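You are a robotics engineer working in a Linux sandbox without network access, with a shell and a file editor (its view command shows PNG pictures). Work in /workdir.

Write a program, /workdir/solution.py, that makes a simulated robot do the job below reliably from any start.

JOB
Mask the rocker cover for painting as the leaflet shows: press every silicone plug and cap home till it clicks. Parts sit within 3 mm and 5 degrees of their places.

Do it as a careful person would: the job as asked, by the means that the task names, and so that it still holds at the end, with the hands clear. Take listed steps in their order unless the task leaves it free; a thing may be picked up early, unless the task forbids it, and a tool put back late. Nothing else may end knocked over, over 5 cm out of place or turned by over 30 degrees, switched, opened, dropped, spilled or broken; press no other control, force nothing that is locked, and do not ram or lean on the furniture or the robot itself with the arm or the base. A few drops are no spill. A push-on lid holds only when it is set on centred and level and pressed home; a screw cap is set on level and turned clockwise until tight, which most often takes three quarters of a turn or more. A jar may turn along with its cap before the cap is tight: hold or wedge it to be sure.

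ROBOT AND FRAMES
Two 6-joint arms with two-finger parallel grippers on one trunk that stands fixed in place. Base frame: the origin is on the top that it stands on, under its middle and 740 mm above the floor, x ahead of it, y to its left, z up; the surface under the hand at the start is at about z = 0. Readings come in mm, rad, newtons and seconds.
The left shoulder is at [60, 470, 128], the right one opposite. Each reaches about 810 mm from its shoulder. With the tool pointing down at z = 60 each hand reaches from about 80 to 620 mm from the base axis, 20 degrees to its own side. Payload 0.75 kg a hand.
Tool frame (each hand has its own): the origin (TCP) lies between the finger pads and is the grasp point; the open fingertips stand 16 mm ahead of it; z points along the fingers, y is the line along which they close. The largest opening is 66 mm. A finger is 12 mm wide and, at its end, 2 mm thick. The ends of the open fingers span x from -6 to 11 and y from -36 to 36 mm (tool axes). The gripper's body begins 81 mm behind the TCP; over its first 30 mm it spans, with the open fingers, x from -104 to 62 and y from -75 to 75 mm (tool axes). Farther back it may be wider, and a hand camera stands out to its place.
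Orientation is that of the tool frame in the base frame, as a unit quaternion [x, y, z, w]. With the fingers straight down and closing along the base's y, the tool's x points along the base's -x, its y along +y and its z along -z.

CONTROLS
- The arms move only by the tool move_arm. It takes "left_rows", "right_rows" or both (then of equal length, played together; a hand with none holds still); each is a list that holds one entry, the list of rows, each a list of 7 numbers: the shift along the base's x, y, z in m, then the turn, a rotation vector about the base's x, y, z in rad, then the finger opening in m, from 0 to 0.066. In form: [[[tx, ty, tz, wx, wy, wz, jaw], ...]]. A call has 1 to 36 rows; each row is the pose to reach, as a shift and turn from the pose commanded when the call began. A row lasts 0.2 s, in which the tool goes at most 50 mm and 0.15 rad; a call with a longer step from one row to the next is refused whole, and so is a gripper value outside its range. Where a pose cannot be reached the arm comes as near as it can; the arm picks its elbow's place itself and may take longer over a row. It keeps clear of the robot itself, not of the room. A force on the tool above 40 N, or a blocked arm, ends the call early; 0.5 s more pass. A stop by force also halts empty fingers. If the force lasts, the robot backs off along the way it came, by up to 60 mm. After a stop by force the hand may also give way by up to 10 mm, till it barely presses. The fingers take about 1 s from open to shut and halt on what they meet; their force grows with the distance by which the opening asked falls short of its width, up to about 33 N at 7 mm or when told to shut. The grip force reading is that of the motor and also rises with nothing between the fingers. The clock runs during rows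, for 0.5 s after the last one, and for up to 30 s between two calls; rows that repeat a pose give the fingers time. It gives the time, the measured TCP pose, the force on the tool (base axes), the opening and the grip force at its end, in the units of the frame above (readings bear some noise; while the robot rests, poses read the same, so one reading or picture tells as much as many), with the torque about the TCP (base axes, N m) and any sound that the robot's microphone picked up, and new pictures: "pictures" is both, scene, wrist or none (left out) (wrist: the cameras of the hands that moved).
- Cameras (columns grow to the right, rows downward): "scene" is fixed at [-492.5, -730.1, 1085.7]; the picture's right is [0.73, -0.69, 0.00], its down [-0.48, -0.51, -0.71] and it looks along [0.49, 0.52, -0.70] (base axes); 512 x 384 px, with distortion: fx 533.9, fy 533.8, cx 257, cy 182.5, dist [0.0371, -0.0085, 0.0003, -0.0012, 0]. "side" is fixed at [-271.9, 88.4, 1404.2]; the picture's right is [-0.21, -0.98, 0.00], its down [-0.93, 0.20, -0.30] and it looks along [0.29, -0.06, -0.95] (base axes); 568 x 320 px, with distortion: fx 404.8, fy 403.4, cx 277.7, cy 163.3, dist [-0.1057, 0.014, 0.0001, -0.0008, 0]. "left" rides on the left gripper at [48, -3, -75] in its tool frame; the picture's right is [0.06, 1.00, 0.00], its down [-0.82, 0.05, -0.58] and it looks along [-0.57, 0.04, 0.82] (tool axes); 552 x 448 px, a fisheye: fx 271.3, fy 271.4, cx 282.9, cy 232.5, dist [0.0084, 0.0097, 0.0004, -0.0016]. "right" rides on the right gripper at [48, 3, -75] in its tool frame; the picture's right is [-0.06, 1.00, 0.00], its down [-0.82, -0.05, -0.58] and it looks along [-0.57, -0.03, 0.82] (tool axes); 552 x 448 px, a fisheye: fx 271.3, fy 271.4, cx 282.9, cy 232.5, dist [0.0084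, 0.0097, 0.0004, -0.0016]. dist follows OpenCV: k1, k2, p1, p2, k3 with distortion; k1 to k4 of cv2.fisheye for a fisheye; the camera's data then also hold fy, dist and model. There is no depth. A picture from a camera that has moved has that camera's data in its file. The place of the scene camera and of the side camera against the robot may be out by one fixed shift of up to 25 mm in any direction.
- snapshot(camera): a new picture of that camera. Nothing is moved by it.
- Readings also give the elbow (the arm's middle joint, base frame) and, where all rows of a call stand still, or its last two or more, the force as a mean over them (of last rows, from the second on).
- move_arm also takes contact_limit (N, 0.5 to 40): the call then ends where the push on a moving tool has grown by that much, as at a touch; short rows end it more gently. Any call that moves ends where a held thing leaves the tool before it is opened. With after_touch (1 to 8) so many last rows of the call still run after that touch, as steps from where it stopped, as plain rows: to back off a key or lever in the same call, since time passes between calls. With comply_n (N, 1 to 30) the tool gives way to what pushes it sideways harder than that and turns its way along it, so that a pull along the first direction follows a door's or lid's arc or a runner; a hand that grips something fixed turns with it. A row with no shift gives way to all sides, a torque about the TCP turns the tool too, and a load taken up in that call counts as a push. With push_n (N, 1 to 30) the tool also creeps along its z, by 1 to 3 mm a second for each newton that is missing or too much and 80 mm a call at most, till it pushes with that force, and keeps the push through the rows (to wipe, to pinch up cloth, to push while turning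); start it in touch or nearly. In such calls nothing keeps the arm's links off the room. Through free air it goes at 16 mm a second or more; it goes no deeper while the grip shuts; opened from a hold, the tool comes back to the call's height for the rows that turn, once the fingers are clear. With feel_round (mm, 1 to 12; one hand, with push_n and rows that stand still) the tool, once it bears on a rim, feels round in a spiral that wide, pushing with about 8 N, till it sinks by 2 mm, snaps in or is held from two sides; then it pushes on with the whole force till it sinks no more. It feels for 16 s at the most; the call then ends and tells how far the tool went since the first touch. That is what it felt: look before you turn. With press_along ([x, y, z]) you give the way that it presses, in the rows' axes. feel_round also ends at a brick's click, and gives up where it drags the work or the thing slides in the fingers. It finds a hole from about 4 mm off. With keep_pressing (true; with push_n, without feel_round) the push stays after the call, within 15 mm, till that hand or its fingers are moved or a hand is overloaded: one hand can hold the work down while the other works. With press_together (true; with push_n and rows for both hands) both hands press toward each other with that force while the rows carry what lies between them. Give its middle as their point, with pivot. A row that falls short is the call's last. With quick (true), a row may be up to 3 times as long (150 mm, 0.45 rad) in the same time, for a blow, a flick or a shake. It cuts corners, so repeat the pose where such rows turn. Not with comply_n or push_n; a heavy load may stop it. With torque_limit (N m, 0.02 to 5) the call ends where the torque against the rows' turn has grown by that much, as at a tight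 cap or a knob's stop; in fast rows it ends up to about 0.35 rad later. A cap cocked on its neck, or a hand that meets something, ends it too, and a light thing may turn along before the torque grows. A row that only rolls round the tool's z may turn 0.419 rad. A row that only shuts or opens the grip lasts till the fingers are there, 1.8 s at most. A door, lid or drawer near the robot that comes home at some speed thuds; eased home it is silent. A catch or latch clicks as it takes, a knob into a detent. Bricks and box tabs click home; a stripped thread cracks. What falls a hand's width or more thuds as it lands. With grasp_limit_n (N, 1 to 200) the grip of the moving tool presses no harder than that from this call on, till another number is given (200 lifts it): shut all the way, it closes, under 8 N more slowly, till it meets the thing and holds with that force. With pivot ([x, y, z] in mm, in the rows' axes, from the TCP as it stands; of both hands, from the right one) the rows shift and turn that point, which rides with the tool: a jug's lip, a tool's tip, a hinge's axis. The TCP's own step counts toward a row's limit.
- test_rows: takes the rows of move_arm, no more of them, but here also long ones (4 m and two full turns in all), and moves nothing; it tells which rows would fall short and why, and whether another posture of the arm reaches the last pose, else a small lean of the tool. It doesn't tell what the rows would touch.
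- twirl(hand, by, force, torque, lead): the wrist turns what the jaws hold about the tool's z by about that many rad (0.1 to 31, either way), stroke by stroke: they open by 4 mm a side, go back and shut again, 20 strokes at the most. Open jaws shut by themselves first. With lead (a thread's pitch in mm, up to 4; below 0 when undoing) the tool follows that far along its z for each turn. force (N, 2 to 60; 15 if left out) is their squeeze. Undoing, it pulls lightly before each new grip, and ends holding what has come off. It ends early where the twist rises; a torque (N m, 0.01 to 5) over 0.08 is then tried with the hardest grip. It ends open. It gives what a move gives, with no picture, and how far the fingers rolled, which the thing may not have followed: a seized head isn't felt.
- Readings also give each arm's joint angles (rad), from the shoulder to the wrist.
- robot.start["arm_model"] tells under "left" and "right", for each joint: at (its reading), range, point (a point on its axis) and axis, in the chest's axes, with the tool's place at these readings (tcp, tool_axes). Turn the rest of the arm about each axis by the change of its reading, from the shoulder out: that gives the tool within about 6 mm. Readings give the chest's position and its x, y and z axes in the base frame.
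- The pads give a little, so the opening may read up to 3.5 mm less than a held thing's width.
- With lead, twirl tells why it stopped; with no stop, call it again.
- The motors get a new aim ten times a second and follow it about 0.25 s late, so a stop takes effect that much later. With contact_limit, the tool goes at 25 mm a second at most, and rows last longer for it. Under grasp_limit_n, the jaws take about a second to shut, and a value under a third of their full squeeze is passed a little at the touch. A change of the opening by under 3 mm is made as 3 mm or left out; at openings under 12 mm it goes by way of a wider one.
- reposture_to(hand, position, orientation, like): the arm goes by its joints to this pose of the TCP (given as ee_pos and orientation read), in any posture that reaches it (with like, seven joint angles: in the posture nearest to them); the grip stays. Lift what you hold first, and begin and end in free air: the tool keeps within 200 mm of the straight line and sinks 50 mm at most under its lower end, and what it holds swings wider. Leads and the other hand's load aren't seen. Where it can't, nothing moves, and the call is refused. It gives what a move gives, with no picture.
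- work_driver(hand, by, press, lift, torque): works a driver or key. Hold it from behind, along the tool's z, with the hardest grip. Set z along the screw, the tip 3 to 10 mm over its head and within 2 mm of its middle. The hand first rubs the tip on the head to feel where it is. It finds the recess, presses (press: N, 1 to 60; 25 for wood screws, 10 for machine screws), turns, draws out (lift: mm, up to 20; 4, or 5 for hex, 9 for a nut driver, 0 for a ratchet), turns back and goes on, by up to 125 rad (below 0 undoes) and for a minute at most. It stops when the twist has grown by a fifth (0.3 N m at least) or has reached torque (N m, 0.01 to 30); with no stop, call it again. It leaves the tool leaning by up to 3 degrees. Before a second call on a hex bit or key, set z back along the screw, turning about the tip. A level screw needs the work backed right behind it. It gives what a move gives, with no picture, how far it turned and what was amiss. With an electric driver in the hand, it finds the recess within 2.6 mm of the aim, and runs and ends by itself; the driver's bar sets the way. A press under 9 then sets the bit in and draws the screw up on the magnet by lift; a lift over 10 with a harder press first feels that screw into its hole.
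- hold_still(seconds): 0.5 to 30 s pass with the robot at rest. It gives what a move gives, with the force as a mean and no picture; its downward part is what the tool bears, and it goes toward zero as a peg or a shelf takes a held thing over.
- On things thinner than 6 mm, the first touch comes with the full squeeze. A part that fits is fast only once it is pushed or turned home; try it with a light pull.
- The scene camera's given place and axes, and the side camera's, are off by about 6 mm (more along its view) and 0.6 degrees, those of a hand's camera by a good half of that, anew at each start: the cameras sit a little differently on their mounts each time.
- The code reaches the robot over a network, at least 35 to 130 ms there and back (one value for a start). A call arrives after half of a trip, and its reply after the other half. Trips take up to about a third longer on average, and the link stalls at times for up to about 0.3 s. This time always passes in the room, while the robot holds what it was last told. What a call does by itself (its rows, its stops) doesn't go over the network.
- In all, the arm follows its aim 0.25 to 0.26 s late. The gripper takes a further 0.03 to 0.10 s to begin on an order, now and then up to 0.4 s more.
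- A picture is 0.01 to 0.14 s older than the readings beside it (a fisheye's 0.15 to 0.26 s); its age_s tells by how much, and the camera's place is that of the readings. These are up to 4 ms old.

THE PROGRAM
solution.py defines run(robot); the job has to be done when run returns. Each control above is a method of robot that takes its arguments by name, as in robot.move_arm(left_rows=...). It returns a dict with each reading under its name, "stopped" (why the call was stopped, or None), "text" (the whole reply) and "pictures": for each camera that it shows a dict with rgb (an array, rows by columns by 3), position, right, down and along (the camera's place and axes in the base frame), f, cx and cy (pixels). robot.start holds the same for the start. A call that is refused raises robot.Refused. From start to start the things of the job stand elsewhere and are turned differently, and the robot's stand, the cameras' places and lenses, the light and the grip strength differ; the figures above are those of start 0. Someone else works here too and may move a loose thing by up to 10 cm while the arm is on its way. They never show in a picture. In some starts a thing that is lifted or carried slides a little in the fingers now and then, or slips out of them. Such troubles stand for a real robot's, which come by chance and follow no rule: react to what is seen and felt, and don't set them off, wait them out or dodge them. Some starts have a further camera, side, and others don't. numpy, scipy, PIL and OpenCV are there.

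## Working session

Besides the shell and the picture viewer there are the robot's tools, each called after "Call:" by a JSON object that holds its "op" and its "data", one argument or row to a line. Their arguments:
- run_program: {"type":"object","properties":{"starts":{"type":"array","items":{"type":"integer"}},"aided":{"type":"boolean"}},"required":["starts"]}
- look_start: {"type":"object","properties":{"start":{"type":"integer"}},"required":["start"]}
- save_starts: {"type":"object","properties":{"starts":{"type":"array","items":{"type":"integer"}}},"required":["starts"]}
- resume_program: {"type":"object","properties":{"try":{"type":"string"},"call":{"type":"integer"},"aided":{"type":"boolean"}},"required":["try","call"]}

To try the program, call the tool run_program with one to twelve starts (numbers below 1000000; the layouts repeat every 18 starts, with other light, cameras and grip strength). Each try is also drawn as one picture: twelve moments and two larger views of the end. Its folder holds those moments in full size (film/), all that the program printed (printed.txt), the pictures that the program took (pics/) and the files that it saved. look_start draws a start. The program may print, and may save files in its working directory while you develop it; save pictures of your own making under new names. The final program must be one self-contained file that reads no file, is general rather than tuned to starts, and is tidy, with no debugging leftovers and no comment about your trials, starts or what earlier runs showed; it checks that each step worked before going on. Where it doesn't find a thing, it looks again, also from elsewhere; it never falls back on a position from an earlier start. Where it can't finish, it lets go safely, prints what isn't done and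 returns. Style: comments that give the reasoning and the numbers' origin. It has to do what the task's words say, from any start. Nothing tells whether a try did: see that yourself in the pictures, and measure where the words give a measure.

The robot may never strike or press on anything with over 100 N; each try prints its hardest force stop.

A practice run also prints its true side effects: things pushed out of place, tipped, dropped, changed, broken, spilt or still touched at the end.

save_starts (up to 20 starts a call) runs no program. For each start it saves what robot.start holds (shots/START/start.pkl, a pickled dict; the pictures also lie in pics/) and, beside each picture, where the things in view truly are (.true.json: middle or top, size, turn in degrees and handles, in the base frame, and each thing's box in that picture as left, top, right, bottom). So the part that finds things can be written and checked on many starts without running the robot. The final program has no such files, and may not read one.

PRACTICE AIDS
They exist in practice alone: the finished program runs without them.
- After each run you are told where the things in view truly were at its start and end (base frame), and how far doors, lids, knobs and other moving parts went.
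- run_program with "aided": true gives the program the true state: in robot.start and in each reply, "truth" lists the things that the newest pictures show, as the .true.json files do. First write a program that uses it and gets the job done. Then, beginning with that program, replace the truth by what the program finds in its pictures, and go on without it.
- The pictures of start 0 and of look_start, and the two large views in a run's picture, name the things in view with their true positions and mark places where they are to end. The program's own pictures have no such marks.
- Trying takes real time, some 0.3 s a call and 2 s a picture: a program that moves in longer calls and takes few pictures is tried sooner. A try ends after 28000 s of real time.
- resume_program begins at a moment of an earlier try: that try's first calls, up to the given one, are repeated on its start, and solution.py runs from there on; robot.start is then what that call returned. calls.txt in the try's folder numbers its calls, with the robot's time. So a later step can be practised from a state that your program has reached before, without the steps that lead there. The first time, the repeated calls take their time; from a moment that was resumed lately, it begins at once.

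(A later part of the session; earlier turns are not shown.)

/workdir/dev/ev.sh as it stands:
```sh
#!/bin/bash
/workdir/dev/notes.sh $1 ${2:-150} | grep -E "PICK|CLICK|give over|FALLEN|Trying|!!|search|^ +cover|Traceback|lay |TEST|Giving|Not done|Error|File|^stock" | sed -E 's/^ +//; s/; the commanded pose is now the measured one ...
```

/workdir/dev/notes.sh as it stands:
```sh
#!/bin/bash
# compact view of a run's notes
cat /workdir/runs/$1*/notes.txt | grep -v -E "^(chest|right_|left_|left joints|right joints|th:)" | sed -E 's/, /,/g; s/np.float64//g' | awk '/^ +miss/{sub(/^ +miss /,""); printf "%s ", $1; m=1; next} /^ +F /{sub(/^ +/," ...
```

```bash
cd /workdir && cat runs/039_start88/printed.txt | tail -20; dev/ev.sh 039_start88 150 | tail -130
```

```text
13 1293 

stock [('yel',(0.84)),('red',(0.78)),('red',(0.81)),('red',(0.88)),('blu',(0.81)),('blu',(0.8)),('blu',(0.84)),('blu',(0.87)),('ora',(0.77)),('ora',(0
PICK yel t134 v28 cost 3.4 [-105.6,303.2,16.1] az0.15 -> (-44,120) l l lean 40 sup 0.86 d [0.7,-1.7,-0.1] str 0
lay left 0.06 0.27 [228.79 407.6   16.14] [0.66 0.74 0.15]
PICK yel t197 v32 cost 0.2 [224.3,407.1,16.1] az0.15 -> (-44,120) l - lean -45 sup 0.81 d [-0.4,0.2,-0.7] str 0 => ok
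PICK red t256 v37 cost 0.1 [-54.2,247.5,27.8] az1.00 -> (0,0) l - lean 20 sup 0.79 d [0.0,0.4,0.4] str 0 => ok
PICK red t316 v44 cost 0.9 [36.9,372.8,12.1] az0.15 -> (0,-80) l - lean -25 sup 0.77 d [0.4,-0.3,-0.3] str 0 => ok
PICK red t376 v49 cost 3.1 [118.6,248.5,12.1] az0.15 -> (0,80) l l lean 15 sup 0.81 d [1.8,-0.4,-0.5] str 0
lay left 0.02 0.23 [158.2  382.88  12.06] [0.17 0.97 0.15]
PICK red t427 v53 cost 0.2 [158.1,385.0,12.1] az0.15 -> (0,80) l - lean -45 sup 0.83 d [-1.2,-0.7,-0.3] str 0 => ok
PICK blu t502 v64 cost 0.9 [89.2,342.3,16.9] az0.14 -> (0,-132) l - lean -35 sup 0.75 d [0.0,-0.6,-0.3] str 0 => ok
PICK blu t580 v73 cost 1.6 [-19.3,286.9,17.8] az0.14 -> (-48,-40) l - lean -40 sup 0.90 d [0.4,-0.4,-0.4] str 0
TEST left hand would fall short: row 9 (row 9: the arm would meet the robot's body; short by 4.0 mm and 0.0 rad; no clear posture reaches the last pos
give over
PICK blu t606 v78 cost 2.5 [-18.8,287.1,17.8] az0.14 -> (-48,40) l - lean 40 sup 0.87 d [1.0,-0.9,0.4] str 0
NOCLICK blue [-48.  40.]
Trying again: the fingertips cannot get at the blue.
Trying again: the fingertips cannot get at the blue.
Trying again: the fingertips cannot get at the blue.
PICK blu t683 v88 cost 1.3 [-47.8,40.9,60.1] az0.99 -> (-48,-40) l - lean 45 sup 0.54 d [0.1,-1.1,0.1] str 0
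NOCLICK blue [-48. -40.]
Trying again: the fingertips cannot get at the blue.
Trying again: the fingertips cannot get at the blue.
Trying again: the fingertips cannot get at the blue.
PICK blu t772 v98 cost 1.3 [-48.1,-37.8,58.6] az0.97 -> (-48,40) l - lean 40 sup 0.53 d [-0.8,-1.0,1.1] str 0 => ok
PICK blu t833 v105 cost 3.2 [-57.5,352.6,17.8] az0.14 -> (-48,-40) l - lean -40 sup 0.87 d [0.0,-0.1,-0.5] str 0 => ok
PICK blu t891 v112 cost 3.8 [50.5,238.9,17.8] az0.14 -> (-48,-120) l l lean -10 sup 0.89 d [0.7,0.6,-0.5] str 0
lay left 0.04 1.07 [184.45 400.74   5.77] [-0.37 -0.92  0.14]
PICK blu t939 v116 cost 1.2 [184.4,399.6,5.8] az0.14 -> (-48,-120) l - lean -35 sup 0.76 d [0.1,0.4,-0.7] str 0
NOCLICK blue [ -48. -120.]
TAMP NOCLICK blue [ -48. -120.] 1.0 [ 1.44  1.77 -0.14]
TAMP NOCLICK blue [ -48. -120.] 2.0 [1.95 1.66 0.18]
TAMP NOCLICK blue [ -48. -120.] 3.0 [ 0.82  1.25 -0.09]
PICK ora t1176 v137 cost 2.1 [73.7,-291.6,21.2] az0.00 -> (48,-85) r - lean -35 sup 0.86 d [0.6,-0.3,0.5] str 0 => ok
PICK ora t1227 v142 cost 4.3 [-22.2,-351.0,9.2] az0.00 -> (48,-130) r r lean -35 sup 0.90 d [0.3,-0.3,-0.7] str 0
lay right 0.01 0.39 [ 184.1  -368.56    9.17] [0.82 0.57 0.  ]
PICK ora t1273 v146 cost 0.4 [184.1,-367.4,9.2] az0.00 -> (48,-130) r - lean -40 sup 0.85 d [-0.8,-1.0,-1.2] str 0 => ok
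PICK gre t1344 v157 cost 1.2 [-112.2,-273.5,7.0] az0.09 -> (50,122) r - lean -25 sup 0.90 d [0.6,0.4,-0.1] str 0
TEST right hand would fall short: row 5,6 (row 5: the arm would meet the robot's body; short by 5.0 mm and 0.0 rad; no clear posture reaches the last 
give over
PICK gre t1371 v162 cost 3.1 [112.5,-218.7,5.9] az0.00 -> (48,45) r r lean 5 sup 0.87 d [-0.1,0.6,-0.5] str 0
lay right 0.09 0.8 [ 242.36 -358.31    5.95] [0.61 0.79 0.  ]
PICK gre t1432 v166 cost 0.7 [247.0,-360.4,5.9] az0.00 -> (50,122) r - lean -40 sup 0.86 d [-0.8,0.1,-0.9] str 0 => ok
PICK gre t1503 v173 cost 3.1 [28.8,-240.1,17.9] az0.00 -> (48,45) r r lean 10 sup 0.89 d [-0.4,1.7,0.3] str 0
lay right 0.04 0.75 [ 227.71 -412.12    5.95] [0.5  0.86 0.  ]
PICK gre t1557 v177 cost 0.7 [226.1,-413.7,5.9] az0.00 -> (48,45) r - lean -40 sup 0.86 d [-0.7,0.1,-0.8] str 0 => ok
PICK gre t1628 v186 cost 3.6 [15.8,-308.3,17.9] az0.00 -> (48,-35) r r lean 10 sup 0.89 d [-0.6,2.7,0.7] str 0
lay right 0.02 0.73 [ 210.99 -412.7     5.95] [0.96 0.27 0.  ]
PICK gre t1680 v190 cost 0.7 [208.7,-413.3,5.9] az0.00 -> (48,-35) r - lean -40 sup 0.85 d [-0.5,0.2,-0.7] str 0
Trying again: the green and its place are not to be seen together.
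cover [0. 0. 0.] 0.0 [-6.92 42.  ]
!! stopped in row 20 (left hand): the force on the tool passed its limit at 40 N (the readings are from after the stop); the commanded pose is now t
Trying again: the left arm was held up: stopped in row 20 (left hand): the force on the tool passed its limit at 40 N (the readings are from after the
Trying again: the green and its place are not to be seen together.
cover [0. 0. 0.] 0.0 [-14.53  61.  ]
lay right 0.07 0.78 [ 206.42 -414.95    5.95] [ 1.   -0.01  0.  ]
PICK gre t1812 v204 cost 0.7 [205.5,-415.0,5.9] az0.00 -> (48,-35) r - lean -40 sup 0.89 d [-0.5,-0.0,-0.4] str 0
!! stopped in row 4 (left hand): the force on the tool passed its limit at 40 N (the readings are from after the stop); the commanded pose is now th
Trying again: the left arm was held up: stopped in row 4 (left hand): the force on the tool passed its limit at 40 N (the readings are from after the 
Trying again: the green and its place are not to be seen together.
cover [0. 0. 0.] 0.0 [-8.49 35.  ]
Trying again: the green and its place are not to be seen together.
cover [0. 0. 0.] 0.0 [-6.3 43. ]
lay right 0.01 0.72 [ 202.16 -319.96    5.95] [1. 0. 0.]
PICK gre t1930 v218 cost 0.7 [198.5,-324.6,5.9] az0.00 -> (48,-35) r - lean -40 sup 0.86 d [-3.0,-0.2,-0.2] str 0
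Trying again: the green and its place are not to be seen together.
cover [0. 0. 0.] 0.0 [-11.37  59.  ]
Trying again: the green and its place are not to be seen together.
cover [0. 0. 0.] 0.0 [-6.65 57.  ]
Trying again: the green and its place are not to be seen together.
cover [0. 0. 0.] 0.0 [-11.4  52. ]
lay right 0.04 0.75 [ 203.35 -427.06    5.95] [ 0.96 -0.28  0.  ]
PICK gre t2074 v237 cost 0.7 [202.2,-427.3,5.9] az0.00 -> (48,-35) r - lean -40 sup 0.90 d [-0.3,-0.1,-0.4] str 0
Trying again: the green and its place are not to be seen together.
cover [0. 0. 0.] 0.0 [-10.98  56.  ]
Trying again: the green and its place are not to be seen together.
cover [0. 0. 0.] 0.0 [-4.68 55.  ]
Trying again: the green and its place are not to be seen together.
cover [0. 0. 0.] 0.0 [-9.73 49.  ]
lay right 0.08 0.79 [ 189.13 -419.96    5.95] [ 0.96 -0.28  0.  ]
PICK gre t2204 v256 cost 0.7 [187.6,-419.7,5.9] az0.00 -> (48,-35) r - lean -40 sup 0.87 d [-1.0,0.2,-0.4] str 0
Trying again: the green and its place are not to be seen together.
cover [0. 0. 0.] 0.0 [-6.43 51.  ]
Trying again: the green and its place are not to be seen together.
cover [0. 0. 0.] 0.0 [-5.73 65.  ]
Trying again: the green and its place are not to be seen together.
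cover [0. 0. 0.] 0.0 [-9.9 56. ]
lay right 0.05 0.76 [ 201.3  -300.99    5.95] [1. 0. 0.]
PICK gre t2354 v275 cost 0.7 [201.6,-300.8,5.9] az0.00 -> (48,-35) r - lean -40 sup 0.87 d [-0.6,-0.1,-0.3] str 0
Trying again: the green and its place are not to be seen together.
cover [0. 0. 0.] 0.0 [-6.17 54.  ]
Trying again: the green and its place are not to be seen together.
cover [0. 0. 0.] 0.0 [ 8.73 59.  ]
Trying again: the green and its place are not to be seen together.
cover [0. 0. 0.] 0.0 [ 8.27 64.  ]
lay right 0.03 0.74 [ 206.49 -365.18    5.95] [ 0.96 -0.27  0.  ]
!! stopped in row 5 (right hand): the force on the tool passed its limit at 40 N (the readings are from after the stop); the commanded pose is now t
Trying again: the right arm was held up: stopped in row 5 (right hand): the force on the tool passed its limit at 40 N (the readings are from after th
lay right 0.03 0.74 [ 140.58 -428.69    5.95] [-0.37 -0.93  0.  ]
PICK gre t2504 v294 cost 0.7 [140.3,-429.1,5.9] az0.00 -> (48,-35) r - lean -40 sup 0.90 d [0.8,0.1,-0.4] str 0 => ok
PICK gre t2569 v301 cost 4.6 [-112.0,-273.2,5.9] az0.00 -> (4,134) r r lean 20 sup 0.89 d [-0.6,0.2,0.5] str 0
TEST right hand would fall short: row 7 (row 7: the arm would meet the robot's body; short by 11.0 mm and 0.0 rad; no clear posture reaches the last p
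give over
PICK gre t2606 v306 cost 6.3 [-111.8,-273.2,5.9] az0.00 -> (4,134) r r lean 35 sup 0.86 d [-0.3,0.5,0.8] str 0
TEST right hand would fall short: row 5,6 (row 5: the arm would meet the robot's body; short by 12.0 mm and 0.0 rad; no clear posture reaches the last
give over
Giving up: a green would not go home.
Not done: 1 of 4 of the greens.
```

```bash
cd /workdir && cat src/a_base.py src/b_kin.py src/e_arm.py
```

```text
import itertools
from dataclasses import dataclass, replace
from functools import cached_property

import cv2
import numpy as np
from scipy.linalg import block_diag
from scipy.optimize import linear_sum_assignment
from scipy.spatial import cKDTree
from scipy.spatial.transform import Rotation

# ---------------------------------------------------------------------------
# The things of the job.  Lengths are in mm.  All places are given in the
# cover's frame: origin under its middle on the bench, x away from the robot,
# y to the left (toward the filler neck), z up.  The sizes were measured in
# calibrated close pictures.
# ---------------------------------------------------------------------------
UP = np.array([0.0, 0.0, 1.0])


@dataclass(frozen=True, eq=False)
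class Kind:
    """A sort of part, and the places on the cover that take it."""
    name: str
    cap: bool          # a cap goes over a pin, a plug into a bore
    length: float
    r_tip: float       # radius of the end that goes first
    r_top: float       # radius of the end that is pressed on
    chamfer: float     # of that top end
    hue: tuple         # range of its hue in degrees, and its least saturation
    tint: tuple        # weights of R, G, B that set its colour off from the bench
    r_fit: float       # radius of the bore or of the pin
    r_boss: float      # radius of the boss round the bore, or of the pad under the pin
    z_boss: float      # height of that boss or pad
    z_mouth: float     # height at which part and place meet: the bore's rim, the pin's end
    z_home: float      # height of the part's tip once it is home
    places: tuple


YELLOW = Kind("yellow filler plug", False, 31.6, 13.6, 18.5, 0.9, (41, 68, 0.47), (0.3, 0.8, -1.5),
              16.0, 20.5, 55.5, 55.5, 44.0, ((-44, 120),))
RED = Kind("red well plug", False, 31.6, 9.5, 14.4, 0.9, (-20, 12, 0.40), (1.0, -1.6, 0.2),
           12.0, 16.5, 55.3, 55.3, 44.0, ((0, 80), (0, 0), (0, -80)))
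BLUE = Kind("blue thread plug", False, 29.5, 3.5, 7.7, 1.2, (205, 240, 0.33), (-1.0, -0.3, 1.1),
            5.4, 10.0, 54.4, 54.4, 44.0, ((0, -132), (-48, -120), (-48, -40), (-48, 40)))
ORANGE = Kind("orange stub cap", True, 26.0, 9.1, 9.1, 2.3, (14, 40, 0.55), (1.2, -0.4, -1.6),
              5.55, 10.1, 46.4, 67.0, 47.0, ((48, -85), (48, -130)))
GREEN = Kind("green stud cap", True, 23.4, 5.9, 5.9, 1.8, (85, 155, 0.25), (-1.1, 1.5, -0.4),
             2.75, 7.1, 46.4, 64.0, 47.0, ((50, 122), (4, 134), (48, 45), (48, -35)))
KINDS = (YELLOW, RED, BLUE, ORANGE, GREEN)      # the order of the leaflet's steps 2 to 6
PLACES = [(kind, xy) for kind in KINDS for xy in kind.places]
FLANGE = np.array([86.0, 170.0, 4.5])           # half width, half length, height
DECK = np.array([73.0, 157.0, 46.0])            # the same of the cover's raised body


# ---------------------------------------------------------------------------
# Small geometry
# ---------------------------------------------------------------------------
def unit(v):
    return v / (np.linalg.norm(v, axis=-1, keepdims=True) + 1e-12)


def turn(rotvec):
    return Rotation.from_rotvec(rotvec).as_matrix()


def turn_between(R_to, R_from):
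    """Rotation vector, in the outer frame, that takes R_from to R_to."""
    return Rotation.from_matrix(R_to @ np.swapaxes(R_from, -1, -2)).as_rotvec()


def about(axis, angle):
    """Rotations by the given angles about the x (0), y (1) or z (2) axis."""
    c, s = np.cos(angle), np.sin(angle)
    i, j = (axis + 1) % 3, (axis + 2) % 3
    R = np.zeros(np.shape(angle) + (3, 3))
    R[..., axis, axis] = 1
    R[..., i, i] = R[..., j, j] = c
    R[..., j, i], R[..., i, j] = s, -s
    return R


def apply(R, v):
    return np.einsum("...ij,...j->...i", R, v)


def across(axis):
    """Two unit vectors square to the axis and to each other."""
    u = unit(np.cross(axis, np.eye(3)[np.argmin(np.abs(axis))]))
    return u, np.cross(axis, u)


def corners(low, high):
    return np.array(list(itertools.product(*zip(low, high))), float)


def circle(centre, radius, count=16):
    a = np.arange(count) * 2 * np.pi / count
    return np.asarray(centre, float) + radius * np.c_[np.cos(a), np.sin(a), 0 * a]


def placed(points, R, p):
    """Points given in a moving frame, for one pose of it or for each of many."""
    return points @ np.swapaxes(R, -1, -2) + p[..., None, :]


def hand_axes(heading, lean):
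    """Tool axes of a hand whose camera looks toward `heading`.  With no lean the
    fingers point straight down; a positive lean swings them toward the heading,
    which lowers the camera, and a negative one lowers the bracket opposite."""
    return about(2, heading) @ about(1, np.pi - lean)


def gauss_newton(residual, x, steps, delta=1e-4):
    """Least squares.  `residual` gives (values, their robust scales); a value
    beyond its scale counts ever less.  Returns x and its information matrix."""
    x = np.array(x, float)
    for _ in range(steps):
        r, scale = residual(x)
        jac = np.stack([(residual(x + e)[0] - r) / delta for e in np.eye(len(x)) * delta], 1)
        w = 1 / (1 + (r / scale) ** 2)
        info = jac.T @ (jac * w[:, None])
        x -= np.linalg.solve(info + 1e-9 * np.eye(len(x)), jac.T @ (w * r))
    return x, info


def with_prior(values, scale, prior):
    """Joins measured residuals and prior ones, which are never discounted."""
    return (np.r_[values, prior],
            np.r_[np.broadcast_to(scale, len(values)), np.full(len(prior), np.inf)])


# ---------------------------------------------------------------------------
# Kinematics and their calibration
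# ---------------------------------------------------------------------------
JOINTS = [0, 1, 3, 4, 5, 6]        # of the seven readings, the third is no joint
JOINT_AXES = (2, 1, 1, 2, 1, 2)    # with the arm straight up: z, y, y, z, y, z


class Linkage:
    """One arm as its motors read it, in the robot's base frame.  The angles are
    signed so that both arms have the same formulas."""

    def __init__(self, model, chest):
        R, t, axes, points = np.eye(3), np.array(chest, float), [], []
        for j in JOINTS:                                   # unwind the model to all zeros
            axis, point = unit(np.array(model["axis"][j])), np.array(model["point"][j])
            axes.append(R @ axis)
            points.append(R @ point + t)
            back = turn(-model["at"][j] * axis)
            t, R = t + R @ (point - back @ point), R @ back
        self.sign = np.sign([a[k] for a, k in zip(axes, JOINT_AXES)])
        self.limits = np.sort(np.array(model["range"])[JOINTS] * self.sign[:, None], 1)
        self.shoulder = points[1]
        self.upper = (points[2] - points[1]) * [1, 0, 1]
        self.fore = points[4][2] - points[2][2]
        self.hand = (R @ model["tcp"] + t)[2] - points[4][2]

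    def chain(self, th):
        """Tool axes, TCP, and each joint's axis and a point on it."""
        R, axes, frames = np.eye(3), [], []
        for j, k in enumerate(JOINT_AXES):
            R = R @ about(k, th[..., j])
            axes.append(R[..., k])
            frames.append(R)
        shoulder = np.broadcast_to(self.shoulder, axes[0].shape)
        elbow = shoulder + frames[1] @ self.upper
        wrist = elbow + frames[2][..., 2] * self.fore
        points = [shoulder, shoulder, elbow, wrist, wrist, wrist]
        return R, wrist + R[..., 2] * self.hand, np.stack(axes, -2), np.stack(points, -2)

    def pose(self, th):
        return self.chain(th)[:2]

    def jacobian(self, th, point=(0, 0, 0)):
        """Shift (mm) of a point of the tool, and the tool's turn, per radian of each joint."""
        R, p, axes, points = self.chain(th)
        return np.r_[np.cross(axes, p + R @ np.array(point, float) - points).T, axes.T]

    def angles(self, R, p):
        """Joint angles for a pose, elbow up and wrist bent down; NaN beyond reach."""
        w = p - R[..., 2] * self.hand - self.shoulder
        upper, crank = np.linalg.norm(self.upper), np.arctan2(self.upper[0], self.upper[2])
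        out = np.hypot(w[..., 0], w[..., 1])
        cos = (out ** 2 + w[..., 2] ** 2 - upper ** 2 - self.fore ** 2) / (2 * upper * self.fore)
        bend = np.arccos(np.where(np.abs(cos) < 1, cos, np.nan))
        th0 = np.arctan2(w[..., 1], w[..., 0])
        th1 = (np.arctan2(out, w[..., 2]) - crank
               - np.arctan2(self.fore * np.sin(bend), upper + self.fore * np.cos(bend)))
        th2 = bend + crank
        W = np.swapaxes(about(2, th0) @ about(1, th1 + th2), -1, -2) @ R
        return np.stack([th0, th1, th2, np.arctan2(W[..., 1, 2], W[..., 0, 2]),
                         np.arccos(np.clip(W[..., 2, 2], -1, 1)),
                         np.arctan2(W[..., 2, 1], -W[..., 2, 0])], -1)

    def weight_torque(self, th):
        """Torque of the arm's own weight at each joint, N m, from rough link masses."""
        R, p, axes, points = self.chain(th)
        shoulder, elbow, wrist = points[..., 1, :], points[..., 2, :], points[..., 4, :]
        masses = ((0.8, 0.25 * shoulder + 0.75 * elbow, 2), (1.1, 0.5 * (elbow + wrist), 3),
                  (1.0, p + R @ np.array([-15.0, 0, -120]), 6))
        torque = np.zeros(th.shape)
        for kg, centre, joints in masses:
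            moment = np.cross(centre[..., None, :] - points, -9.81e-3 * kg * UP)
            torque[..., :joints] += (moment * axes).sum(-1)[..., :joints]
        return torque


class Calibration:
    """Where the tool truly is, in the cover's frame, for given joint readings.

    The readings are degrees off, but in an orderly way: each joint has a zero
    error and bends under weight, and the arm's foot stands somewhere relative to
    the cover.  Every picture that shows the cover refines these numbers."""

    # Prior spreads: zero errors (rad), bending (rad per N m), the foot's turn (rad)
    # and shift (mm), and what the fingers' outline leaves open of the camera's mount.
    SPREAD = np.r_[[0.05] * 6, 1e-6, 0.002, 0.004, 0.015, 0.015, 1e-6,
                   0.008, 0.008, 0.2, 200, 200, 4, [0.003] * 3, [0.3] * 3]
    # What this model cannot explain in one picture (play in the gears): rad, mm.
    SLACK = np.r_[[0.003] * 3, [0.6] * 3]

    def __init__(self, linkage):
        self.linkage = linkage
        self.x = np.zeros(len(self.SPREAD))
        self.mount = None          # the camera's axes and place in the tool frame
        self.sightings = []

    def tool(self, th, x=None):
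        x = (self.x if x is None else x) * self.SPREAD
        R, p = self.linkage.pose(th + x[:6] + x[6:12] * self.linkage.weight_torque(th))
        foot = turn(x[12:15])
        return foot @ R, (p - self.linkage.shoulder) @ foot.T + self.linkage.shoulder + x[15:18]

    def shoulder(self):
        return self.linkage.shoulder + (self.x * self.SPREAD)[15:18]

    def elbow(self, th):
        return self.linkage.chain(th)[3][..., 2, :] - self.linkage.shoulder + self.shoulder()

    def elbow_side(self, th):
        """The y of the elbow housing's left rear corner.  Seen from above, the housing is
        94 mm wide and begins 15 mm behind the upper arm's end."""
        x = self.x * self.SPREAD
        heading, out = th[..., 0] + x[0] + x[14], self.linkage.upper[2] * np.sin(th[..., 1] + x[1]) - 15
        return self.shoulder()[1] + out * np.sin(heading) + 47 * np.cos(heading)

    def camera_in_tool(self, x=None):
        x = (self.x if x is None else x) * self.SPREAD
        return turn(x[18:21]) @ self.mount[0], self.mount[1] + x[21:24]

    def camera(self, th, x=None):
        (R, p), (Rm, pm) = self.tool(th, x), self.camera_in_tool(x)
        return R @ Rm, p + R @ pm

    def angles(self, R, p):
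        """The joint readings at which the tool is truly at this pose."""
        x = self.x * self.SPREAD
        foot, shoulder = turn(x[12:15]), self.linkage.shoulder
        th = self.linkage.angles(foot.T @ R, (p - x[15:18] - shoulder) @ foot + shoulder) - x[:6]
        return th - x[6:12] * self.linkage.weight_torque(th)

    def stand_with(self, other):
        """Both arms stand on one base, so the other's foot is a first guess at this one's."""
        self.x[12:18] = other.x[12:18]
        arm_to_arm = self.linkage.shoulder - other.linkage.shoulder
        self.x[15:18] += (turn((other.x * self.SPREAD)[12:15]) @ arm_to_arm - arm_to_arm) / self.SPREAD[15:18]

    def add(self, th, R, p, covariance):
        whiten = np.linalg.cholesky(np.linalg.inv(covariance + np.diag(self.SLACK ** 2))).T
        self.sightings.append((th, R, p, whiten))
        th, R, p, whiten = map(np.array, zip(*self.sightings))

        def residual(x):
            Rc, pc = self.camera(th, x)
            return with_prior(apply(whiten, np.c_[turn_between(Rc, R), pc - p]).ravel(), 4.0, x)

        if len(self.sightings) == 1:       # the first one tells where the cover is at all
            self.x[15:17] += (p[0] - self.camera(th[0])[1])[:2] / self.SPREAD[15:17]
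        self.x = gauss_newton(residual, self.x, 8 if len(th) < 8 else 2)[0]


# ---------------------------------------------------------------------------
# Moving an arm
# ---------------------------------------------------------------------------
# How hard each joint pulls toward its aim, N m per rad, measured by pressing on the bench.
STIFFNESS = np.array([115.0, 170.0, 350.0, 25.0, 57.0, 10.0])
JAW_OPEN = 66.0
# Limits of the squeeze in N.  The full one flattens a hollow cap so that its pin won't go in.
GENTLE_GRIP, FULL_GRIP = 6, 200
PAD = np.array([2.0, 0.0, 13.0])       # the point between the pads' ends at which parts are held
FINGERTIP = np.array([6.0, 0.0, 17.5])     # the lowest edge of the shut fingers when they lean a little


class Arm:
    """Moves one arm along paths of joint readings.  Every move leads each joint by
    its friction and ends by taking that lead back, so that the arm stops where it
    should, doesn't creep, and needs no record of what it was told before."""

    def __init__(self, robot, side):
        self.robot, self.side = robot, side
        self.linkage = Linkage(robot.start["arm_model"][side], robot.start["chest position"])
        self.calibration = Calibration(self.linkage)
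        self.clicked = False       # whether a part has been heard to snap home
        self.jaw_aim = JAW_OPEN
        self.wall_y = np.inf       # where the room's side wall is, if this arm can reach it
        self.gains = 1.0           # its camera's white balance
        self.setbacks = []         # postures in which something went wrong
        self.read(robot.start)

    def read(self, reply):
        self.reply = reply
        self.th = np.array(reply[f"{self.side}_joint angles"])[JOINTS] * self.linkage.sign
        self.jaw = reply[f"{self.side}_grip_width"]
        self.clicked |= "snap" in reply["text"]
        if f"{self.side} upper arm leant" in reply["text"]:
            self.wall_y -= 5

    def holding(self):
        return self.jaw_aim == 0 and self.jaw > 4 and "left the tool" not in (self.reply.get("stopped") or "")

    def pose(self):
        return self.calibration.tool(self.th)

    def band(self, th):
        """How far (rad) friction keeps each joint behind its aim, whichever way it turns.
        Measured by swinging the joints to and fro; the shoulder's grows with the weight it bears."""
        return np.hypot([1.2, 10.5, 4.5, 2.3, 2.7, 0.8], [0, 1.7, 0, 0, 0, 0] * self.linkage.weight_torque(th)) / 1000

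    def strides(self, path):
        """The length of each step in mm, a turn counting as 300 mm a radian."""
        R, p = self.linkage.pose(path)
        return np.maximum(np.linalg.norm(np.diff(p, axis=0), axis=1), 300 * np.linalg.norm(turn_between(R[1:], R[:-1]), axis=1))

    def cut_up(self, path, step):
        """Points along the path, at most `step` apart."""
        fine = np.concatenate([np.linspace(a, b, 12, endpoint=False) for a, b in zip(path, path[1:])] + [path[-1:]])
        way = np.r_[0, np.cumsum(self.strides(fine) + 1e-6)]
        at = np.linspace(0, way[-1], int(way[-1] / step) + 2)
        return np.stack([np.interp(at, way, joint) for joint in fine.T], 1)

    def rows(self, aims, origin):
        (R0, p0), (R, p) = self.linkage.pose(origin), self.linkage.pose(np.array(aims))
        rows = np.c_[(p - p0) / 1000, turn_between(R, R0), np.full(len(p), self.jaw_aim / 1000)]
        return {f"{self.side}_rows": [rows.tolist()]}

    def can_reach(self, path):
        return "every row is in reach" in self.robot.test_rows(**self.rows(path, self.th))["text"]

    def play(self, aims, origin=None, picture=False, **options):
        """Sends joint aims as rows, 20 to a call so that no call turns by over 180 degrees."""
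        origin = self.th if origin is None else origin
        aims = np.vstack([origin, aims])
        long = np.flatnonzero(self.strides(aims) > 40)       # a row may go 50 mm and 0.15 rad
        aims = np.insert(aims, long + 1, (aims[long] + aims[long + 1]) / 2, 0)[1:]
        for k in range(0, len(aims), 20):
            chunk = aims[k:k + 20]
            if picture and k + 20 >= len(aims):
                options["pictures"] = "wrist"
            try:
                self.read(self.robot.move_arm(**self.rows(chunk, origin), **options))
            except self.robot.Refused as refusal:
                raise Trouble(f"a move was refused: {refusal}")
            if self.reply["stopped"] or "out of reach" in self.reply["text"]:
                return False
            origin = chunk[-1]
        return True

    def move(self, path, step=30.0, hold=2, picture=False):
        path = self.cut_up(np.vstack([self.th, path]), step)
        aims = path[1:] + self.band(path[1:]) * np.clip(np.diff(path, axis=0) * len(path) / 1.5e-3, -1, 1)
        if not self.play([*aims, *[aims[-1]] * hold, path[-1]], picture=picture):
            if "left the tool" not in (self.reply["stopped"] or ""):
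                self.setbacks.append(path[-1])
            raise Trouble(f"the {self.side} arm was held up: {self.reply['stopped'] or 'out of reach'}")

    def line(self, R, p):
        """Postures along the straight way to a pose."""
        R0, p0 = self.pose()
        t = np.linspace(0, 1, int(np.linalg.norm(p - p0) / 10) + 2)[1:, None]
        path = self.calibration.angles(turn(t * turn_between(R, R0)) @ R0, p0 + t * (p - p0))
        if not np.isfinite(path).all():
            raise Trouble(f"the {self.side} arm cannot reach")
        return path

    def miss(self, R, p, point=PAD):
        """How far a point of the tool is from where it would be in that pose."""
        R0, p0 = self.pose()
        return p + R @ point - p0 - R0 @ point

    def reach(self, R, p, point=PAD, tolerance=0.8, step=8.0):
        """Goes straight to a pose and corrects the miss, which is about a millimetre a move.
        A small sideways miss is taken out by the wrist, which has the least friction.
        Returns False if something under the hand keeps it from getting there."""
        self.move(self.line(R, p), step)
        short = 0
        for _ in range(4):
            miss = self.miss(R, p, point)
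            LOG_MISS(self, R, p, point)
            short = short + 1 if miss[2] < -3 else 0
            if short == 2:
                return False
            if np.linalg.norm(miss[:2]) > 2 or abs(miss[2]) > 2 * tolerance + 0.5:
                self.move(self.line(R, p))
            elif np.linalg.norm(miss[:2]) > tolerance:
                jac = self.linkage.jacobian(self.th, point)[:, 3:]
                swing = np.linalg.lstsq(np.r_[jac[:2], 30 * jac[3:]], np.r_[miss[:2], 0, 0, 0], rcond=None)[0]
                self.move([self.th + np.r_[0, 0, 0, swing]])
            else:
                break
        return True

    def grip(self, opening, force=FULL_GRIP):
        self.jaw_aim = min(opening, JAW_OPEN)
        self.play([self.th] * 2, grasp_limit_n=force)

    def press(self, R, p, point, pushes):
        """Goes down to this pose and pushes till a click is heard.  Returns False if the fingers slid on past it.
        Each push is a force (N, on top of what friction lets pass) and a shift sideways (x, y).
        The joints are springs, so each is led by the torque that a straight push asks of it;
        aiming the tool lower instead would skew the push and drag the cover.  Under the push
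        a part tends to keel over, so each mm of sideways miss is met with 1.5 N more."""
        path = self.cut_up(np.vstack([self.th, self.line(R, p)]), 2.5)
        aims = path[1:] + self.band(path[1:]) * np.clip((path[-1] - path[0]) / 1.5e-3, -1, 1)
        to_world = self.pose()[0] @ self.linkage.pose(self.th)[0].T
        give = to_world @ self.linkage.jacobian(path[-1], point)[:3] / 1000 / STIFFNESS
        going, aim, aside = self.play(aims), aims[-1], np.zeros(2)
        goal = p
        LOG_PRESS(self, 0, R, p, point)
        for force, *shift in pushes:
            miss = self.miss(R, goal, point)
            if self.clicked or not going or miss[2] > 3:
                break
            aside, goal = np.clip(aside + 1.5 * miss[:2], -8, 8), p + [*shift, 0]
            lead = aims[-1] - path[-1] + np.r_[aside, -force] @ give
            ramp = np.linspace(aim, self.calibration.angles(R, goal) + lead, 4)[[1, 2, 3, 3]]
            going, aim = self.play(ramp, aim), ramp[-1]
            LOG_PRESS(self, fm([force, *shift, *aside]), R, p, point)
        borne = going and self.miss(R, p, point)[2] < 3
        if going:
            self.play(np.linspace(aim, self.th, 5)[1:], aim)
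        return borne
```

```bash
cd /workdir && cat src/f_world.py src/i_look.py src/j_grip.py
```

```text
# ---------------------------------------------------------------------------
# Room to move.  The cover and the boards slide at a few newtons, too little for
# a force stop, so every motion is checked against a map beforehand.
# ---------------------------------------------------------------------------
# The hand behind the fingers as boxes in the tool frame, from side pictures and from
# the data sheet: camera (two), finger rail, bracket opposite the camera (two), wrist.
HAND_BOXES = (((20, -13, -98), (53, 13, -72)), ((20, -13, -98), (63, 13, -82)),
              ((-16, -76, -104), (16, 76, -75)),
              ((-106, -24, -140), (-20, 24, -97)), ((-85, -22, -97), (-60, 22, -87)),
              ((-35, -28, -225), (25, 28, -104)))
# A finger's cross-sections: z, then from x to x and from y to y (outward from its tip).
FINGER_SECTIONS = np.array([[17.5, -3.5, 7.5, 0, 2.2], [-35, -22, 18, 5, 25],
                            [-48, -27, 28, 6.5, 27], [-75, -22, 20, 6.5, 30]])
ARM_RADIUS = 30.0


def box_surface(low, high, spacing):
    axes = [np.linspace(a, b, int(np.ceil((b - a) / spacing)) + 1) for a, b in zip(low, high)]
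    grid = np.stack(np.meshgrid(*axes), -1).reshape(-1, 3)
    return grid[((grid == low) | (grid == high)).any(1)]


def finger_surface():
    """Points on one finger, dense at its tip, where the obstacles are small."""
    points = []
    for z in (17.5, 15, 12, 8, 3, -3, -10, -18, -26, -35, -48, -62):
        x0, x1, y0, y1 = (np.interp(-z, -FINGER_SECTIONS[:, 0], c) for c in FINGER_SECTIONS.T[1:])
        ring = box_surface((x0, y0, z), (x1, y1, z), 2.8 + 0.15 * (17.5 - z))
        points.append(ring[np.isin(ring[:, 0], (x0, x1)) | np.isin(ring[:, 1], (y0, y1))])
    return np.concatenate(points)


HAND_POINTS = np.concatenate([box_surface(low, high, 15) for low, high in HAND_BOXES])
FINGER_POINTS = finger_surface()


class Terrain:
    """The height of whatever stands on the bench, on a grid of 1 mm.  What is clear
    on such a map is also clear all the way up, so the hands come and go from above."""
    CORNER, CELLS = np.array([-480, -700]), np.array([1000, 1400])

    def __init__(self, solids):
        height = np.zeros(self.CELLS[::-1], np.float32)
        for points in sorted(solids, key=lambda s: s[:, 2].max()):
            outline = cv2.convexHull(np.round(points[:, :2] - self.CORNER).astype(np.int32))
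            cv2.fillConvexPoly(height, outline, float(points[:, 2].max()))
        self.maps = {0: height}

    def height(self, points, margin=0):
        """The greatest height within `margin` mm of each point."""
        if margin not in self.maps:
            radius = min(margin, 4)
            disc = cv2.getStructuringElement(cv2.MORPH_ELLIPSE, (2 * radius + 1,) * 2)
            self.maps[margin] = cv2.dilate(self.maps[0], disc, iterations=margin // radius)
        cells = np.clip((points[..., :2] - self.CORNER + 0.5).astype(int), 0, self.CELLS - 1)
        return self.maps[margin][cells[..., 1], cells[..., 0]]

    def gap(self, points, margin):
        return (points[..., 2] - self.height(points, margin)).min(-1)

    def finger_gap(self, R, p, jaw, margin):
        return self.gap(placed(np.concatenate(both_fingers(FINGER_POINTS, jaw), -2), R, p), margin)

    def hand_gap(self, R, p):
        return self.gap(placed(HAND_POINTS, R, p), 12)

    def forearm_gap(self, arm, th):
        R, p = arm.calibration.tool(th)
        wrist, t = p - R[..., 2] * arm.linkage.hand, np.linspace(0, 1, 8)[:, None]
        return self.gap(arm.calibration.elbow(th)[..., None, :] * t + wrist[..., None, :] * (1 - t), 44) - ARM_RADIUS

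    def travel_gap(self, arm, th):
        """Room under the whole arm beyond what a quick move needs: it strays by up
        to 15 mm, and a held part stands out up to 30 mm from the fingertips."""
        R, p = arm.calibration.tool(th)
        hand = np.concatenate([HAND_POINTS[::4], *both_fingers(FINGER_POINTS[::8], JAW_OPEN)])
        tips = placed(np.array([[x, y, 16.0] for x in (-8, 12) for y in (-25, 0, 25)]), R, p)
        return np.minimum.reduce([self.gap(placed(hand, R, p), 28) - 15, self.gap(tips, 28) - 45,
                                  self.forearm_gap(arm, th) - 15, own_gap(arm, th, hand) - 3])


def own_gap(arm, th, points):
    """Room between points of the hand and the arm's own foot and upper arm, as the robot reckons
    it when it cuts a move short.  test_rows shows that it takes the foot for a drum of radius 121 mm
    and height 86 mm, with flats 107 mm to either side, and keeps 75 mm from the upper arm's axis."""
    points = placed(points, *arm.linkage.pose(th)) - arm.linkage.shoulder
    x, y, z = np.moveaxis(points, -1, 0)
    drum = np.maximum.reduce([np.hypot(x, y) - 121, np.abs(y) - 107, z + arm.linkage.shoulder[2] - 86])
    upper = (about(2, th[..., 0]) @ about(1, th[..., 1]))[..., None, :, 2]
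    along = np.maximum(0, (points * upper).sum(-1, keepdims=True))
    return np.minimum(drum, np.linalg.norm(points - along * upper, axis=-1) - 75).min(-1)


def arm_solids(arm, th):
    """The hand and the links of an arm that is in the other's way."""
    R, p = arm.calibration.tool(th)
    fingers = np.concatenate(both_fingers(FINGER_POINTS, JAW_OPEN))
    solids = [placed(points, R, p) for points in [fingers] + [corners(*box) for box in HAND_BOXES]]
    joints = (p - R[:, 2] * arm.linkage.hand, arm.calibration.elbow(th), arm.calibration.shoulder())
    for a, b in zip(joints, joints[1:]):
        solids.append(np.r_[circle(a, ARM_RADIUS), circle(b, ARM_RADIUS)] + ARM_RADIUS * UP)
    return solids


def strain(arm, th):
    """How awkward postures are: 0 for easy ones, infinite for those that won't do.
    Near a straight wrist or elbow, small errors of the aim swing the joints widely.
    The robot keeps its first joint within 1.34 rad of straight ahead on the inner side.
    An arm that folds up leans back, and its elbow must keep 25 mm from the side wall,
    on which a switch or a clipboard hangs at that height."""
    limits = arm.linkage.limits
    room = np.minimum(th - limits[:, 0], limits[:, 1] - th).min(-1) - 0.08
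    wrist, elbow = th[..., 4] - 0.22, th[..., 2] - 0.5
    inward = 4 * (1.315 + np.sign(arm.linkage.shoulder[1]) * th[..., 0])
    wall = (arm.wall_y - 25 - arm.calibration.elbow_side(th)) / 25
    margins = (room, wrist, elbow, inward, wall)
    with np.errstate(invalid="ignore"):
        cost = sum(np.maximum(0, 1 - margin / 0.35) ** 2 for margin in margins)
        cost = cost + sum(2.5 * np.exp(-((th - setback) ** 2).sum(-1) / 0.35 ** 2) for setback in arm.setbacks)
        return np.where(np.minimum.reduce(margins) > 0, cost, np.inf)


def way_up(arm, terrain, R, p):
    """Joint angles from this pose up to where the arm may travel, or None.  Close by the
    arm's foot, straight up would fold it too far; there the way slants outward after 20 mm."""
    heights = np.arange(0, 200, 10.0)[:, None]
    outward = np.maximum(0, heights - 20) * unit((p - arm.calibration.shoulder()) * [1, 1, 0])
    for slope in (0, 0.4, 0.8, 1.2):
        way = p + heights * UP + slope * outward
        th = arm.calibration.angles(R, way)
        good = np.isfinite(strain(arm, th))
        good[0] = True
        if slope:
            good[3:] &= np.minimum(terrain.finger_gap(R, way, 45.0, 8), terrain.hand_gap(R, way))[3:] > 3
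        th = th[np.logical_and.accumulate(good)]
        free = np.flatnonzero(terrain.travel_gap(arm, th) > 2) if np.isfinite(th).all() else []
        if len(free):
            return th[:free[0] + 1]
    return None


def route(arm, terrain, start, goal):
    """A clear path between two postures, straight in the joints or by way of a third."""
    t = np.linspace(0, 1, 20)[1:-1, None]
    least = min(0, terrain.travel_gap(arm, np.array([start, goal])).min() - 3)
    random = np.random.default_rng(0)
    for spread in (0, 0.1, 0.2, 0.3, 0.5, 0.5, 0.7):
        noise = random.normal(0, spread, (60 if spread else 1, 6)) * [1, 1, 1, 0.7, 1, 1.5]
        vias = (start + goal) / 2 + noise - [0, spread, 0, 0, 0, 0]      # leaning back lifts the hand
        vias = vias[np.isfinite(strain(arm, vias))][:, None]
        if len(vias):
            paths = np.concatenate([start + t * (vias - start), vias, vias + t * (goal - vias)], 1)
            paths = paths[np.isfinite(strain(arm, paths[:, 3 + int(12 * spread):])).all(1)]     # it may begin strained
            clear = paths[terrain.travel_gap(arm, paths).min(1) >= least]
            if len(clear):
                length = np.linalg.norm(np.diff(arm.linkage.pose(clear)[1], axis=1), axis=-1).sum(1)
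                return np.array([clear[length.argmin(), len(t)], goal])
    return None
# ---------------------------------------------------------------------------
# Choosing where to look from
# ---------------------------------------------------------------------------
def in_sight(terrain, eyes, targets):
    """For each eye and target, whether the line between them clears what stands about."""
    rays = unit(eyes[..., None, :] - targets)
    points = targets[:, None] + rays[..., None, :] * np.array([8, 15, 25, 40, 60, 85, 120.0])[:, None]
    return terrain.gap(points, 0) > 0


def viewpoints(arm, terrain, targets, nearest, farthest, random):
    """Clear postures in which the hand's camera faces the targets.  Returns them,
    the camera's places, and which targets each has in the part of the picture that
    the open fingers leave free: a band before their tips, and the gap between them."""
    n = 3000
    R = hand_axes(random.uniform(-np.pi, np.pi, n), random.uniform(-0.7, 1.1, n))
    ray = unit(np.c_[-np.tan(random.uniform(0.05, 0.6, n)), random.uniform(-0.25, 0.25, n), np.ones(n)])
    eyes = targets[random.integers(len(targets), size=n)] - apply(R, ray) * random.uniform(nearest, farthest, (n, 1))
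    th = arm.calibration.angles(R, eyes - R @ arm.calibration.mount[1])
    good = np.flatnonzero(strain(arm, th) < 0.6)
    good = good[terrain.travel_gap(arm, th[good]) > 0]
    local = unit(targets - eyes[good, None]) @ R[good]
    bearing, aside = np.arctan2(-local[..., 0], local[..., 2]), np.abs(local[..., 1])
    return th[good], eyes[good], (bearing > -0.1) & np.where(bearing < 0.38, aside < 0.62, (bearing < 0.9) & (aside < 0.24))


def sight_information(eyes, targets, shown):
    """What a picture tells about each target's place: much across the line of sight
    and nothing along it, falling with the square of the distance (1 at 200 mm)."""
    rays = eyes[..., None, :] - targets
    weight = shown * 200.0 ** 2 / (rays ** 2).sum(-1)
    rays = unit(rays)
    return weight[..., None, None] * (np.eye(3) - rays[..., :, None] * rays[..., None, :])


def steep_enough(eyes, targets):
    """From under 35 degrees, parts hide one another; the worth of a view rises up to 55."""
    return np.clip((unit(eyes[..., None, :] - targets)[..., 2] - 0.55) / 0.27, 0, 1)
# ---------------------------------------------------------------------------
# Choosing how to take a part, and how to stand over a place.  A part is pinched
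# across its top end.  Its slant in the fingers is also the hand's lean when it is
# seated, so a lying part is taken with a lean one way and seated with one the other.
# ---------------------------------------------------------------------------
LEANS = np.radians(np.arange(-45, 61, 5.0))        # beyond these the hand meets the bench
HEADINGS = np.radians(np.arange(0, 360, 8.0))
LET_GO = 8.0                                       # mm by which the jaws open beyond a part
REACH = 720.0                                      # from the shoulder to the bench, with the hand leaning
HANDOVER = 2.0                                     # the cost of laying a part down for the other arm


@dataclass
class Room:
    """Two maps: of what must not be touched, and of that together with the loose parts."""
    firm: Terrain
    cluttered: Terrain

    def awkwardness(self, arm, R, p, narrow, wide):
        """The cost of tool poses in which the jaws go between two openings: about 1 for each
        thing that is tight, more if a loose part gets nudged, infinite for one that won't do."""
        th = arm.calibration.angles(R, p)
        cost = strain(arm, th) + np.minimum(0.3 * strain(arm, arm.calibration.angles(R, p + 60 * UP)), 1.5)
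        cost += 2 * np.nan_to_num(np.maximum(0, (1.35 - th[:, 2]) / 0.5)) ** 2      # stretched, it is less exact
        narrow, wide = np.broadcast_arrays(narrow, wide, cost)[:2]
        ok = np.flatnonzero(np.isfinite(cost))
        hand = np.minimum(self.cluttered.hand_gap(R[ok], p[ok]), self.cluttered.forearm_gap(arm, th[ok]))
        cost[ok] += np.where(hand > 4, np.maximum(0, 1.4 - hand / 10), np.inf)
        ok = np.flatnonzero(np.isfinite(cost))
        R, p, narrow, wide = R[ok], p[ok], narrow[ok], wide[ok]
        firm = np.minimum(self.firm.finger_gap(R, p, wide, 1), self.firm.finger_gap(R, p, narrow, 0))
        tight, nudge = (np.clip(-self.cluttered.finger_gap(R, p, wide, margin), 0, 8) / 8 for margin in (3, 1))
        own = np.minimum.reduce([own_gap(arm, th[ok], points)
                                 for points in (HAND_POINTS[::3], *both_fingers(FINGER_POINTS[::5], wide))])
        cost[ok] += np.where((firm > 0) & (own > 0), 0.7 * tight + 4 * np.sqrt(nudge) + np.maximum(0, 1 - own / 6), np.inf)
        return cost


def pinches(part, daring):
    """Ways to shut the fingers on a part: the line of closing, the point between the pads,
    the width to be spanned, a cost, and whether it can be seated from that hold.  A `daring` of 1
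    gives less sure ones, for a part that lies against a board's edge or among holders,
    and one of 2 also tips the hand sideways, for a part close by the arm's foot."""
    kind, axis = part.kind, part.axis
    level = unit(np.cross(UP, axis) + [1e-9, 0, 0])
    around = circle((0, 0, 0), 1.0, 12 if daring == 1 else 24)[:, :2] @ np.array([level, np.cross(axis, level)])
    around = around[np.abs(around[:, 2]) < (0.55 if daring == 2 else 0.2)]
    depths, offsets = (((6, 9), (0,)), ((5, 9, 13, 17), (-2, 0, 2)), ((5, 9, 14), (-1.5, 1.5)))[daring]
    for y, depth, offset in itertools.product(around, depths, offsets):
        radius = np.interp(depth - 6, (0, kind.length), (kind.r_top, kind.r_tip))
        cost = 0.02 * depth + 0.2 * abs(offset) + abs(y[2])
        yield y, part.at(kind.length - depth) + offset * y, 2 * radius, cost, depth < 10
    if daring and abs(axis[2]) < 0.3:        # end to end, or across its diagonal
        slopes, offsets = ((-0.25, 0.25), (-4.5, -2, 2, 4.5)) if daring == 2 else ((0,), (-7, -5, -2.5, 0, 2.5, 5, 7))
        for yaw, sign, slope, offset in itertools.product((-0.4, -0.2, 0, 0.2, 0.4), (-1, 1), slopes, offsets):
            y = unit(sign * about(2, yaw) @ np.cross(level, UP) + slope * UP)
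            middle = np.r_[part.centre[:2], min(part.at(0)[2], part.at(kind.length)[2]) + 1] + offset * np.cross(y, UP)
            yield y, middle, np.ptp(part.outline() @ y), 0.3 + abs(yaw) + abs(slope) + 0.04 * offset ** 2, False


def grasps(arm, part, room, daring=0):
    """Ways to take a part: their costs, tool poses and openings, and the part's slant
    in the fingers, which is NaN if it can only be laid down again from that hold."""
    y, centre, width, cost, seatable = (np.repeat(column, 2 * len(LEANS), 0) for column in zip(*pinches(part, daring)))
    clear = np.resize(np.repeat((4.5, 2.5), len(LEANS)), len(y))      # room beside the part, each side
    x = unit(np.cross(y, UP))
    R = np.stack([x, y, np.cross(x, y)], -1) @ hand_axes(0.0, np.resize(LEANS, len(y)))
    p, jaw = centre - R @ PAD, np.minimum(width + 2 * clear, JAW_OPEN)
    # Where the fingertips would meet the ground, they take the part higher up.
    lift = np.maximum(0, 0.6 - np.minimum(room.firm.finger_gap(R, p, jaw, 1), room.firm.finger_gap(R, p, width - 4, 0)))
    upward = np.cross(x, y)
    p = p + upward * (lift / upward[:, 2])[:, None]
    ok = ((centre[:, None] - placed(FINGER_POINTS, R, p)) * upward[:, None]).sum(-1).max(1) > 2.0
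    cost = cost + daring + 0.2 * lift + 0.2 * (4.5 - clear)
    cost[~ok] = np.inf
    cost[ok] += room.awkwardness(arm, R[ok], p[ok], width[ok] - 4, jaw[ok])
    slant = np.where(seatable, np.arctan2(-R[..., 0] @ part.axis, -R[..., 2] @ part.axis), np.nan)
    found = cost, R, p, jaw, slant
    if daring == 2 or cost.min() < 1.5 + 2 * daring:
        return found
    return [np.concatenate(pair) for pair in zip(found, grasps(arm, part, room, daring + 1))]


def hold_of(part, R, p):
    """The part in the frame of the tool."""
    return part.moved(R.T, -R.T @ p)


def seatings(arm, hold, home, room):
    """Costs and tool poses, for all headings, that put a held part's tip at `home`, upright."""
    x = unit(np.cross([0, 1, 0], hold.axis))
    upright = np.array([x, np.cross(hold.axis, x), hold.axis])
    R = about(2, HEADINGS) @ upright
    p = home - R @ hold.at(0)
    return room.awkwardness(arm, R, p, 2 * hold.kind.r_top - 4, 2 * hold.kind.r_top + LET_GO), R, p


def seating_costs(arm, kind, home, room):
    """For each of the LEANS as slant, the cost of the best heading.  Upright pushes are the
    stiffest, and a tip on the camera's side of the fingers is best seen."""
    costs = []
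    for slant in LEANS:
        axis = np.array([-np.sin(slant), 0, -np.cos(slant)])
        hold = Part(kind, PAD - (kind.length / 2 - 7) * axis, axis)
        best = np.sort(seatings(arm, hold, home, room)[0])[:4]
        costs.append(np.minimum(best, best[0] + 1.5).mean() + 0.8 * (slant - 0.3) ** 2)
    return np.minimum(costs, 99)


def cost_at(slant, costs):
    return np.nan_to_num(np.interp(slant, LEANS, costs, left=99, right=99), nan=99)


def resting_leans(kind, axes):
    """For parts held with these axes (tool frame): how far from lying at rest each would
    be (rad) at each lean that the bench allows.  A plug lies with its wide end higher."""
    rise = np.arcsin(np.clip(axes @ hand_axes(0.0, LEANS[1:-1])[:, 2].T, -1, 1))
    return np.abs(rise - np.arctan2(kind.r_top - kind.r_tip, kind.length))


def layings(arm, taker, hold, room, random):
    """Costs and tool poses that lay a held part on a bare spot of the bench within the taker's reach."""
    spots = random.uniform((-190, -430, 0), (260, 430, 0), (30000, 3))
    for reacher in (arm, taker):
        spots = spots[np.linalg.norm(spots - reacher.calibration.shoulder(), axis=1) < REACH - 100]
    spots = spots[room.cluttered.height(spots, 40) == 0][:1200]
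    off_rest = resting_leans(hold.kind, hold.axis)
    lean = random.choice(np.flatnonzero(off_rest < off_rest.min() + 0.1), len(spots))
    R = hand_axes(random.choice(HEADINGS, len(spots)), LEANS[1:-1][lean])
    p = spots - R @ hold.centre
    p[:, 2] -= placed(np.r_[hold.outline(), FINGER_POINTS], R, p)[..., 2].min(1) - 1.0
    width = np.ptp(hold.outline()[:, 1])
    return room.awkwardness(arm, R, p, width - 4, width + LET_GO) + 3 * off_rest[lean], R, p


def watch_postures(watcher, terrain, screens, R, p, target, holder_eye, random):
    """Postures in which the other hand's camera sees a part that is held in the pose (R, p),
    and their merits.  It should look across the line of sight of the holder's own camera."""
    th, eyes, shown = viewpoints(watcher, terrain, target[None], 130, 290, random)
    rays, distance = unit(eyes - target), np.linalg.norm(eyes - target, axis=1)
    hand = placed(np.concatenate([HAND_POINTS, *both_fingers(FINGER_POINTS, 20.0)]), R, p) - target
    along = rays @ hand.T
    aside = np.sqrt(np.maximum((hand ** 2).sum(1) - along ** 2, 0)) + 99 * (along < 25)
    free = np.clip(aside.min(1) / 30, 0, 1) * shown[:, 0] * in_sight(screens, eyes, target[None])[:, 0]
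    crosswise = np.abs(np.cross(unit(rays * [1, 1, 0]), unit((holder_eye - target) * [1, 1, 0]))[:, 2])
    # From 20 to 45 degrees up, both a part's tilt and the rims of the bores show well.
    elevation = 1 - 2 * np.maximum(0, np.abs(rays[:, 2] - 0.52) - 0.17)
    return th, 3 * free * (0.45 + 0.55 * crosswise) * elevation * (180 / np.maximum(distance, 180))
```

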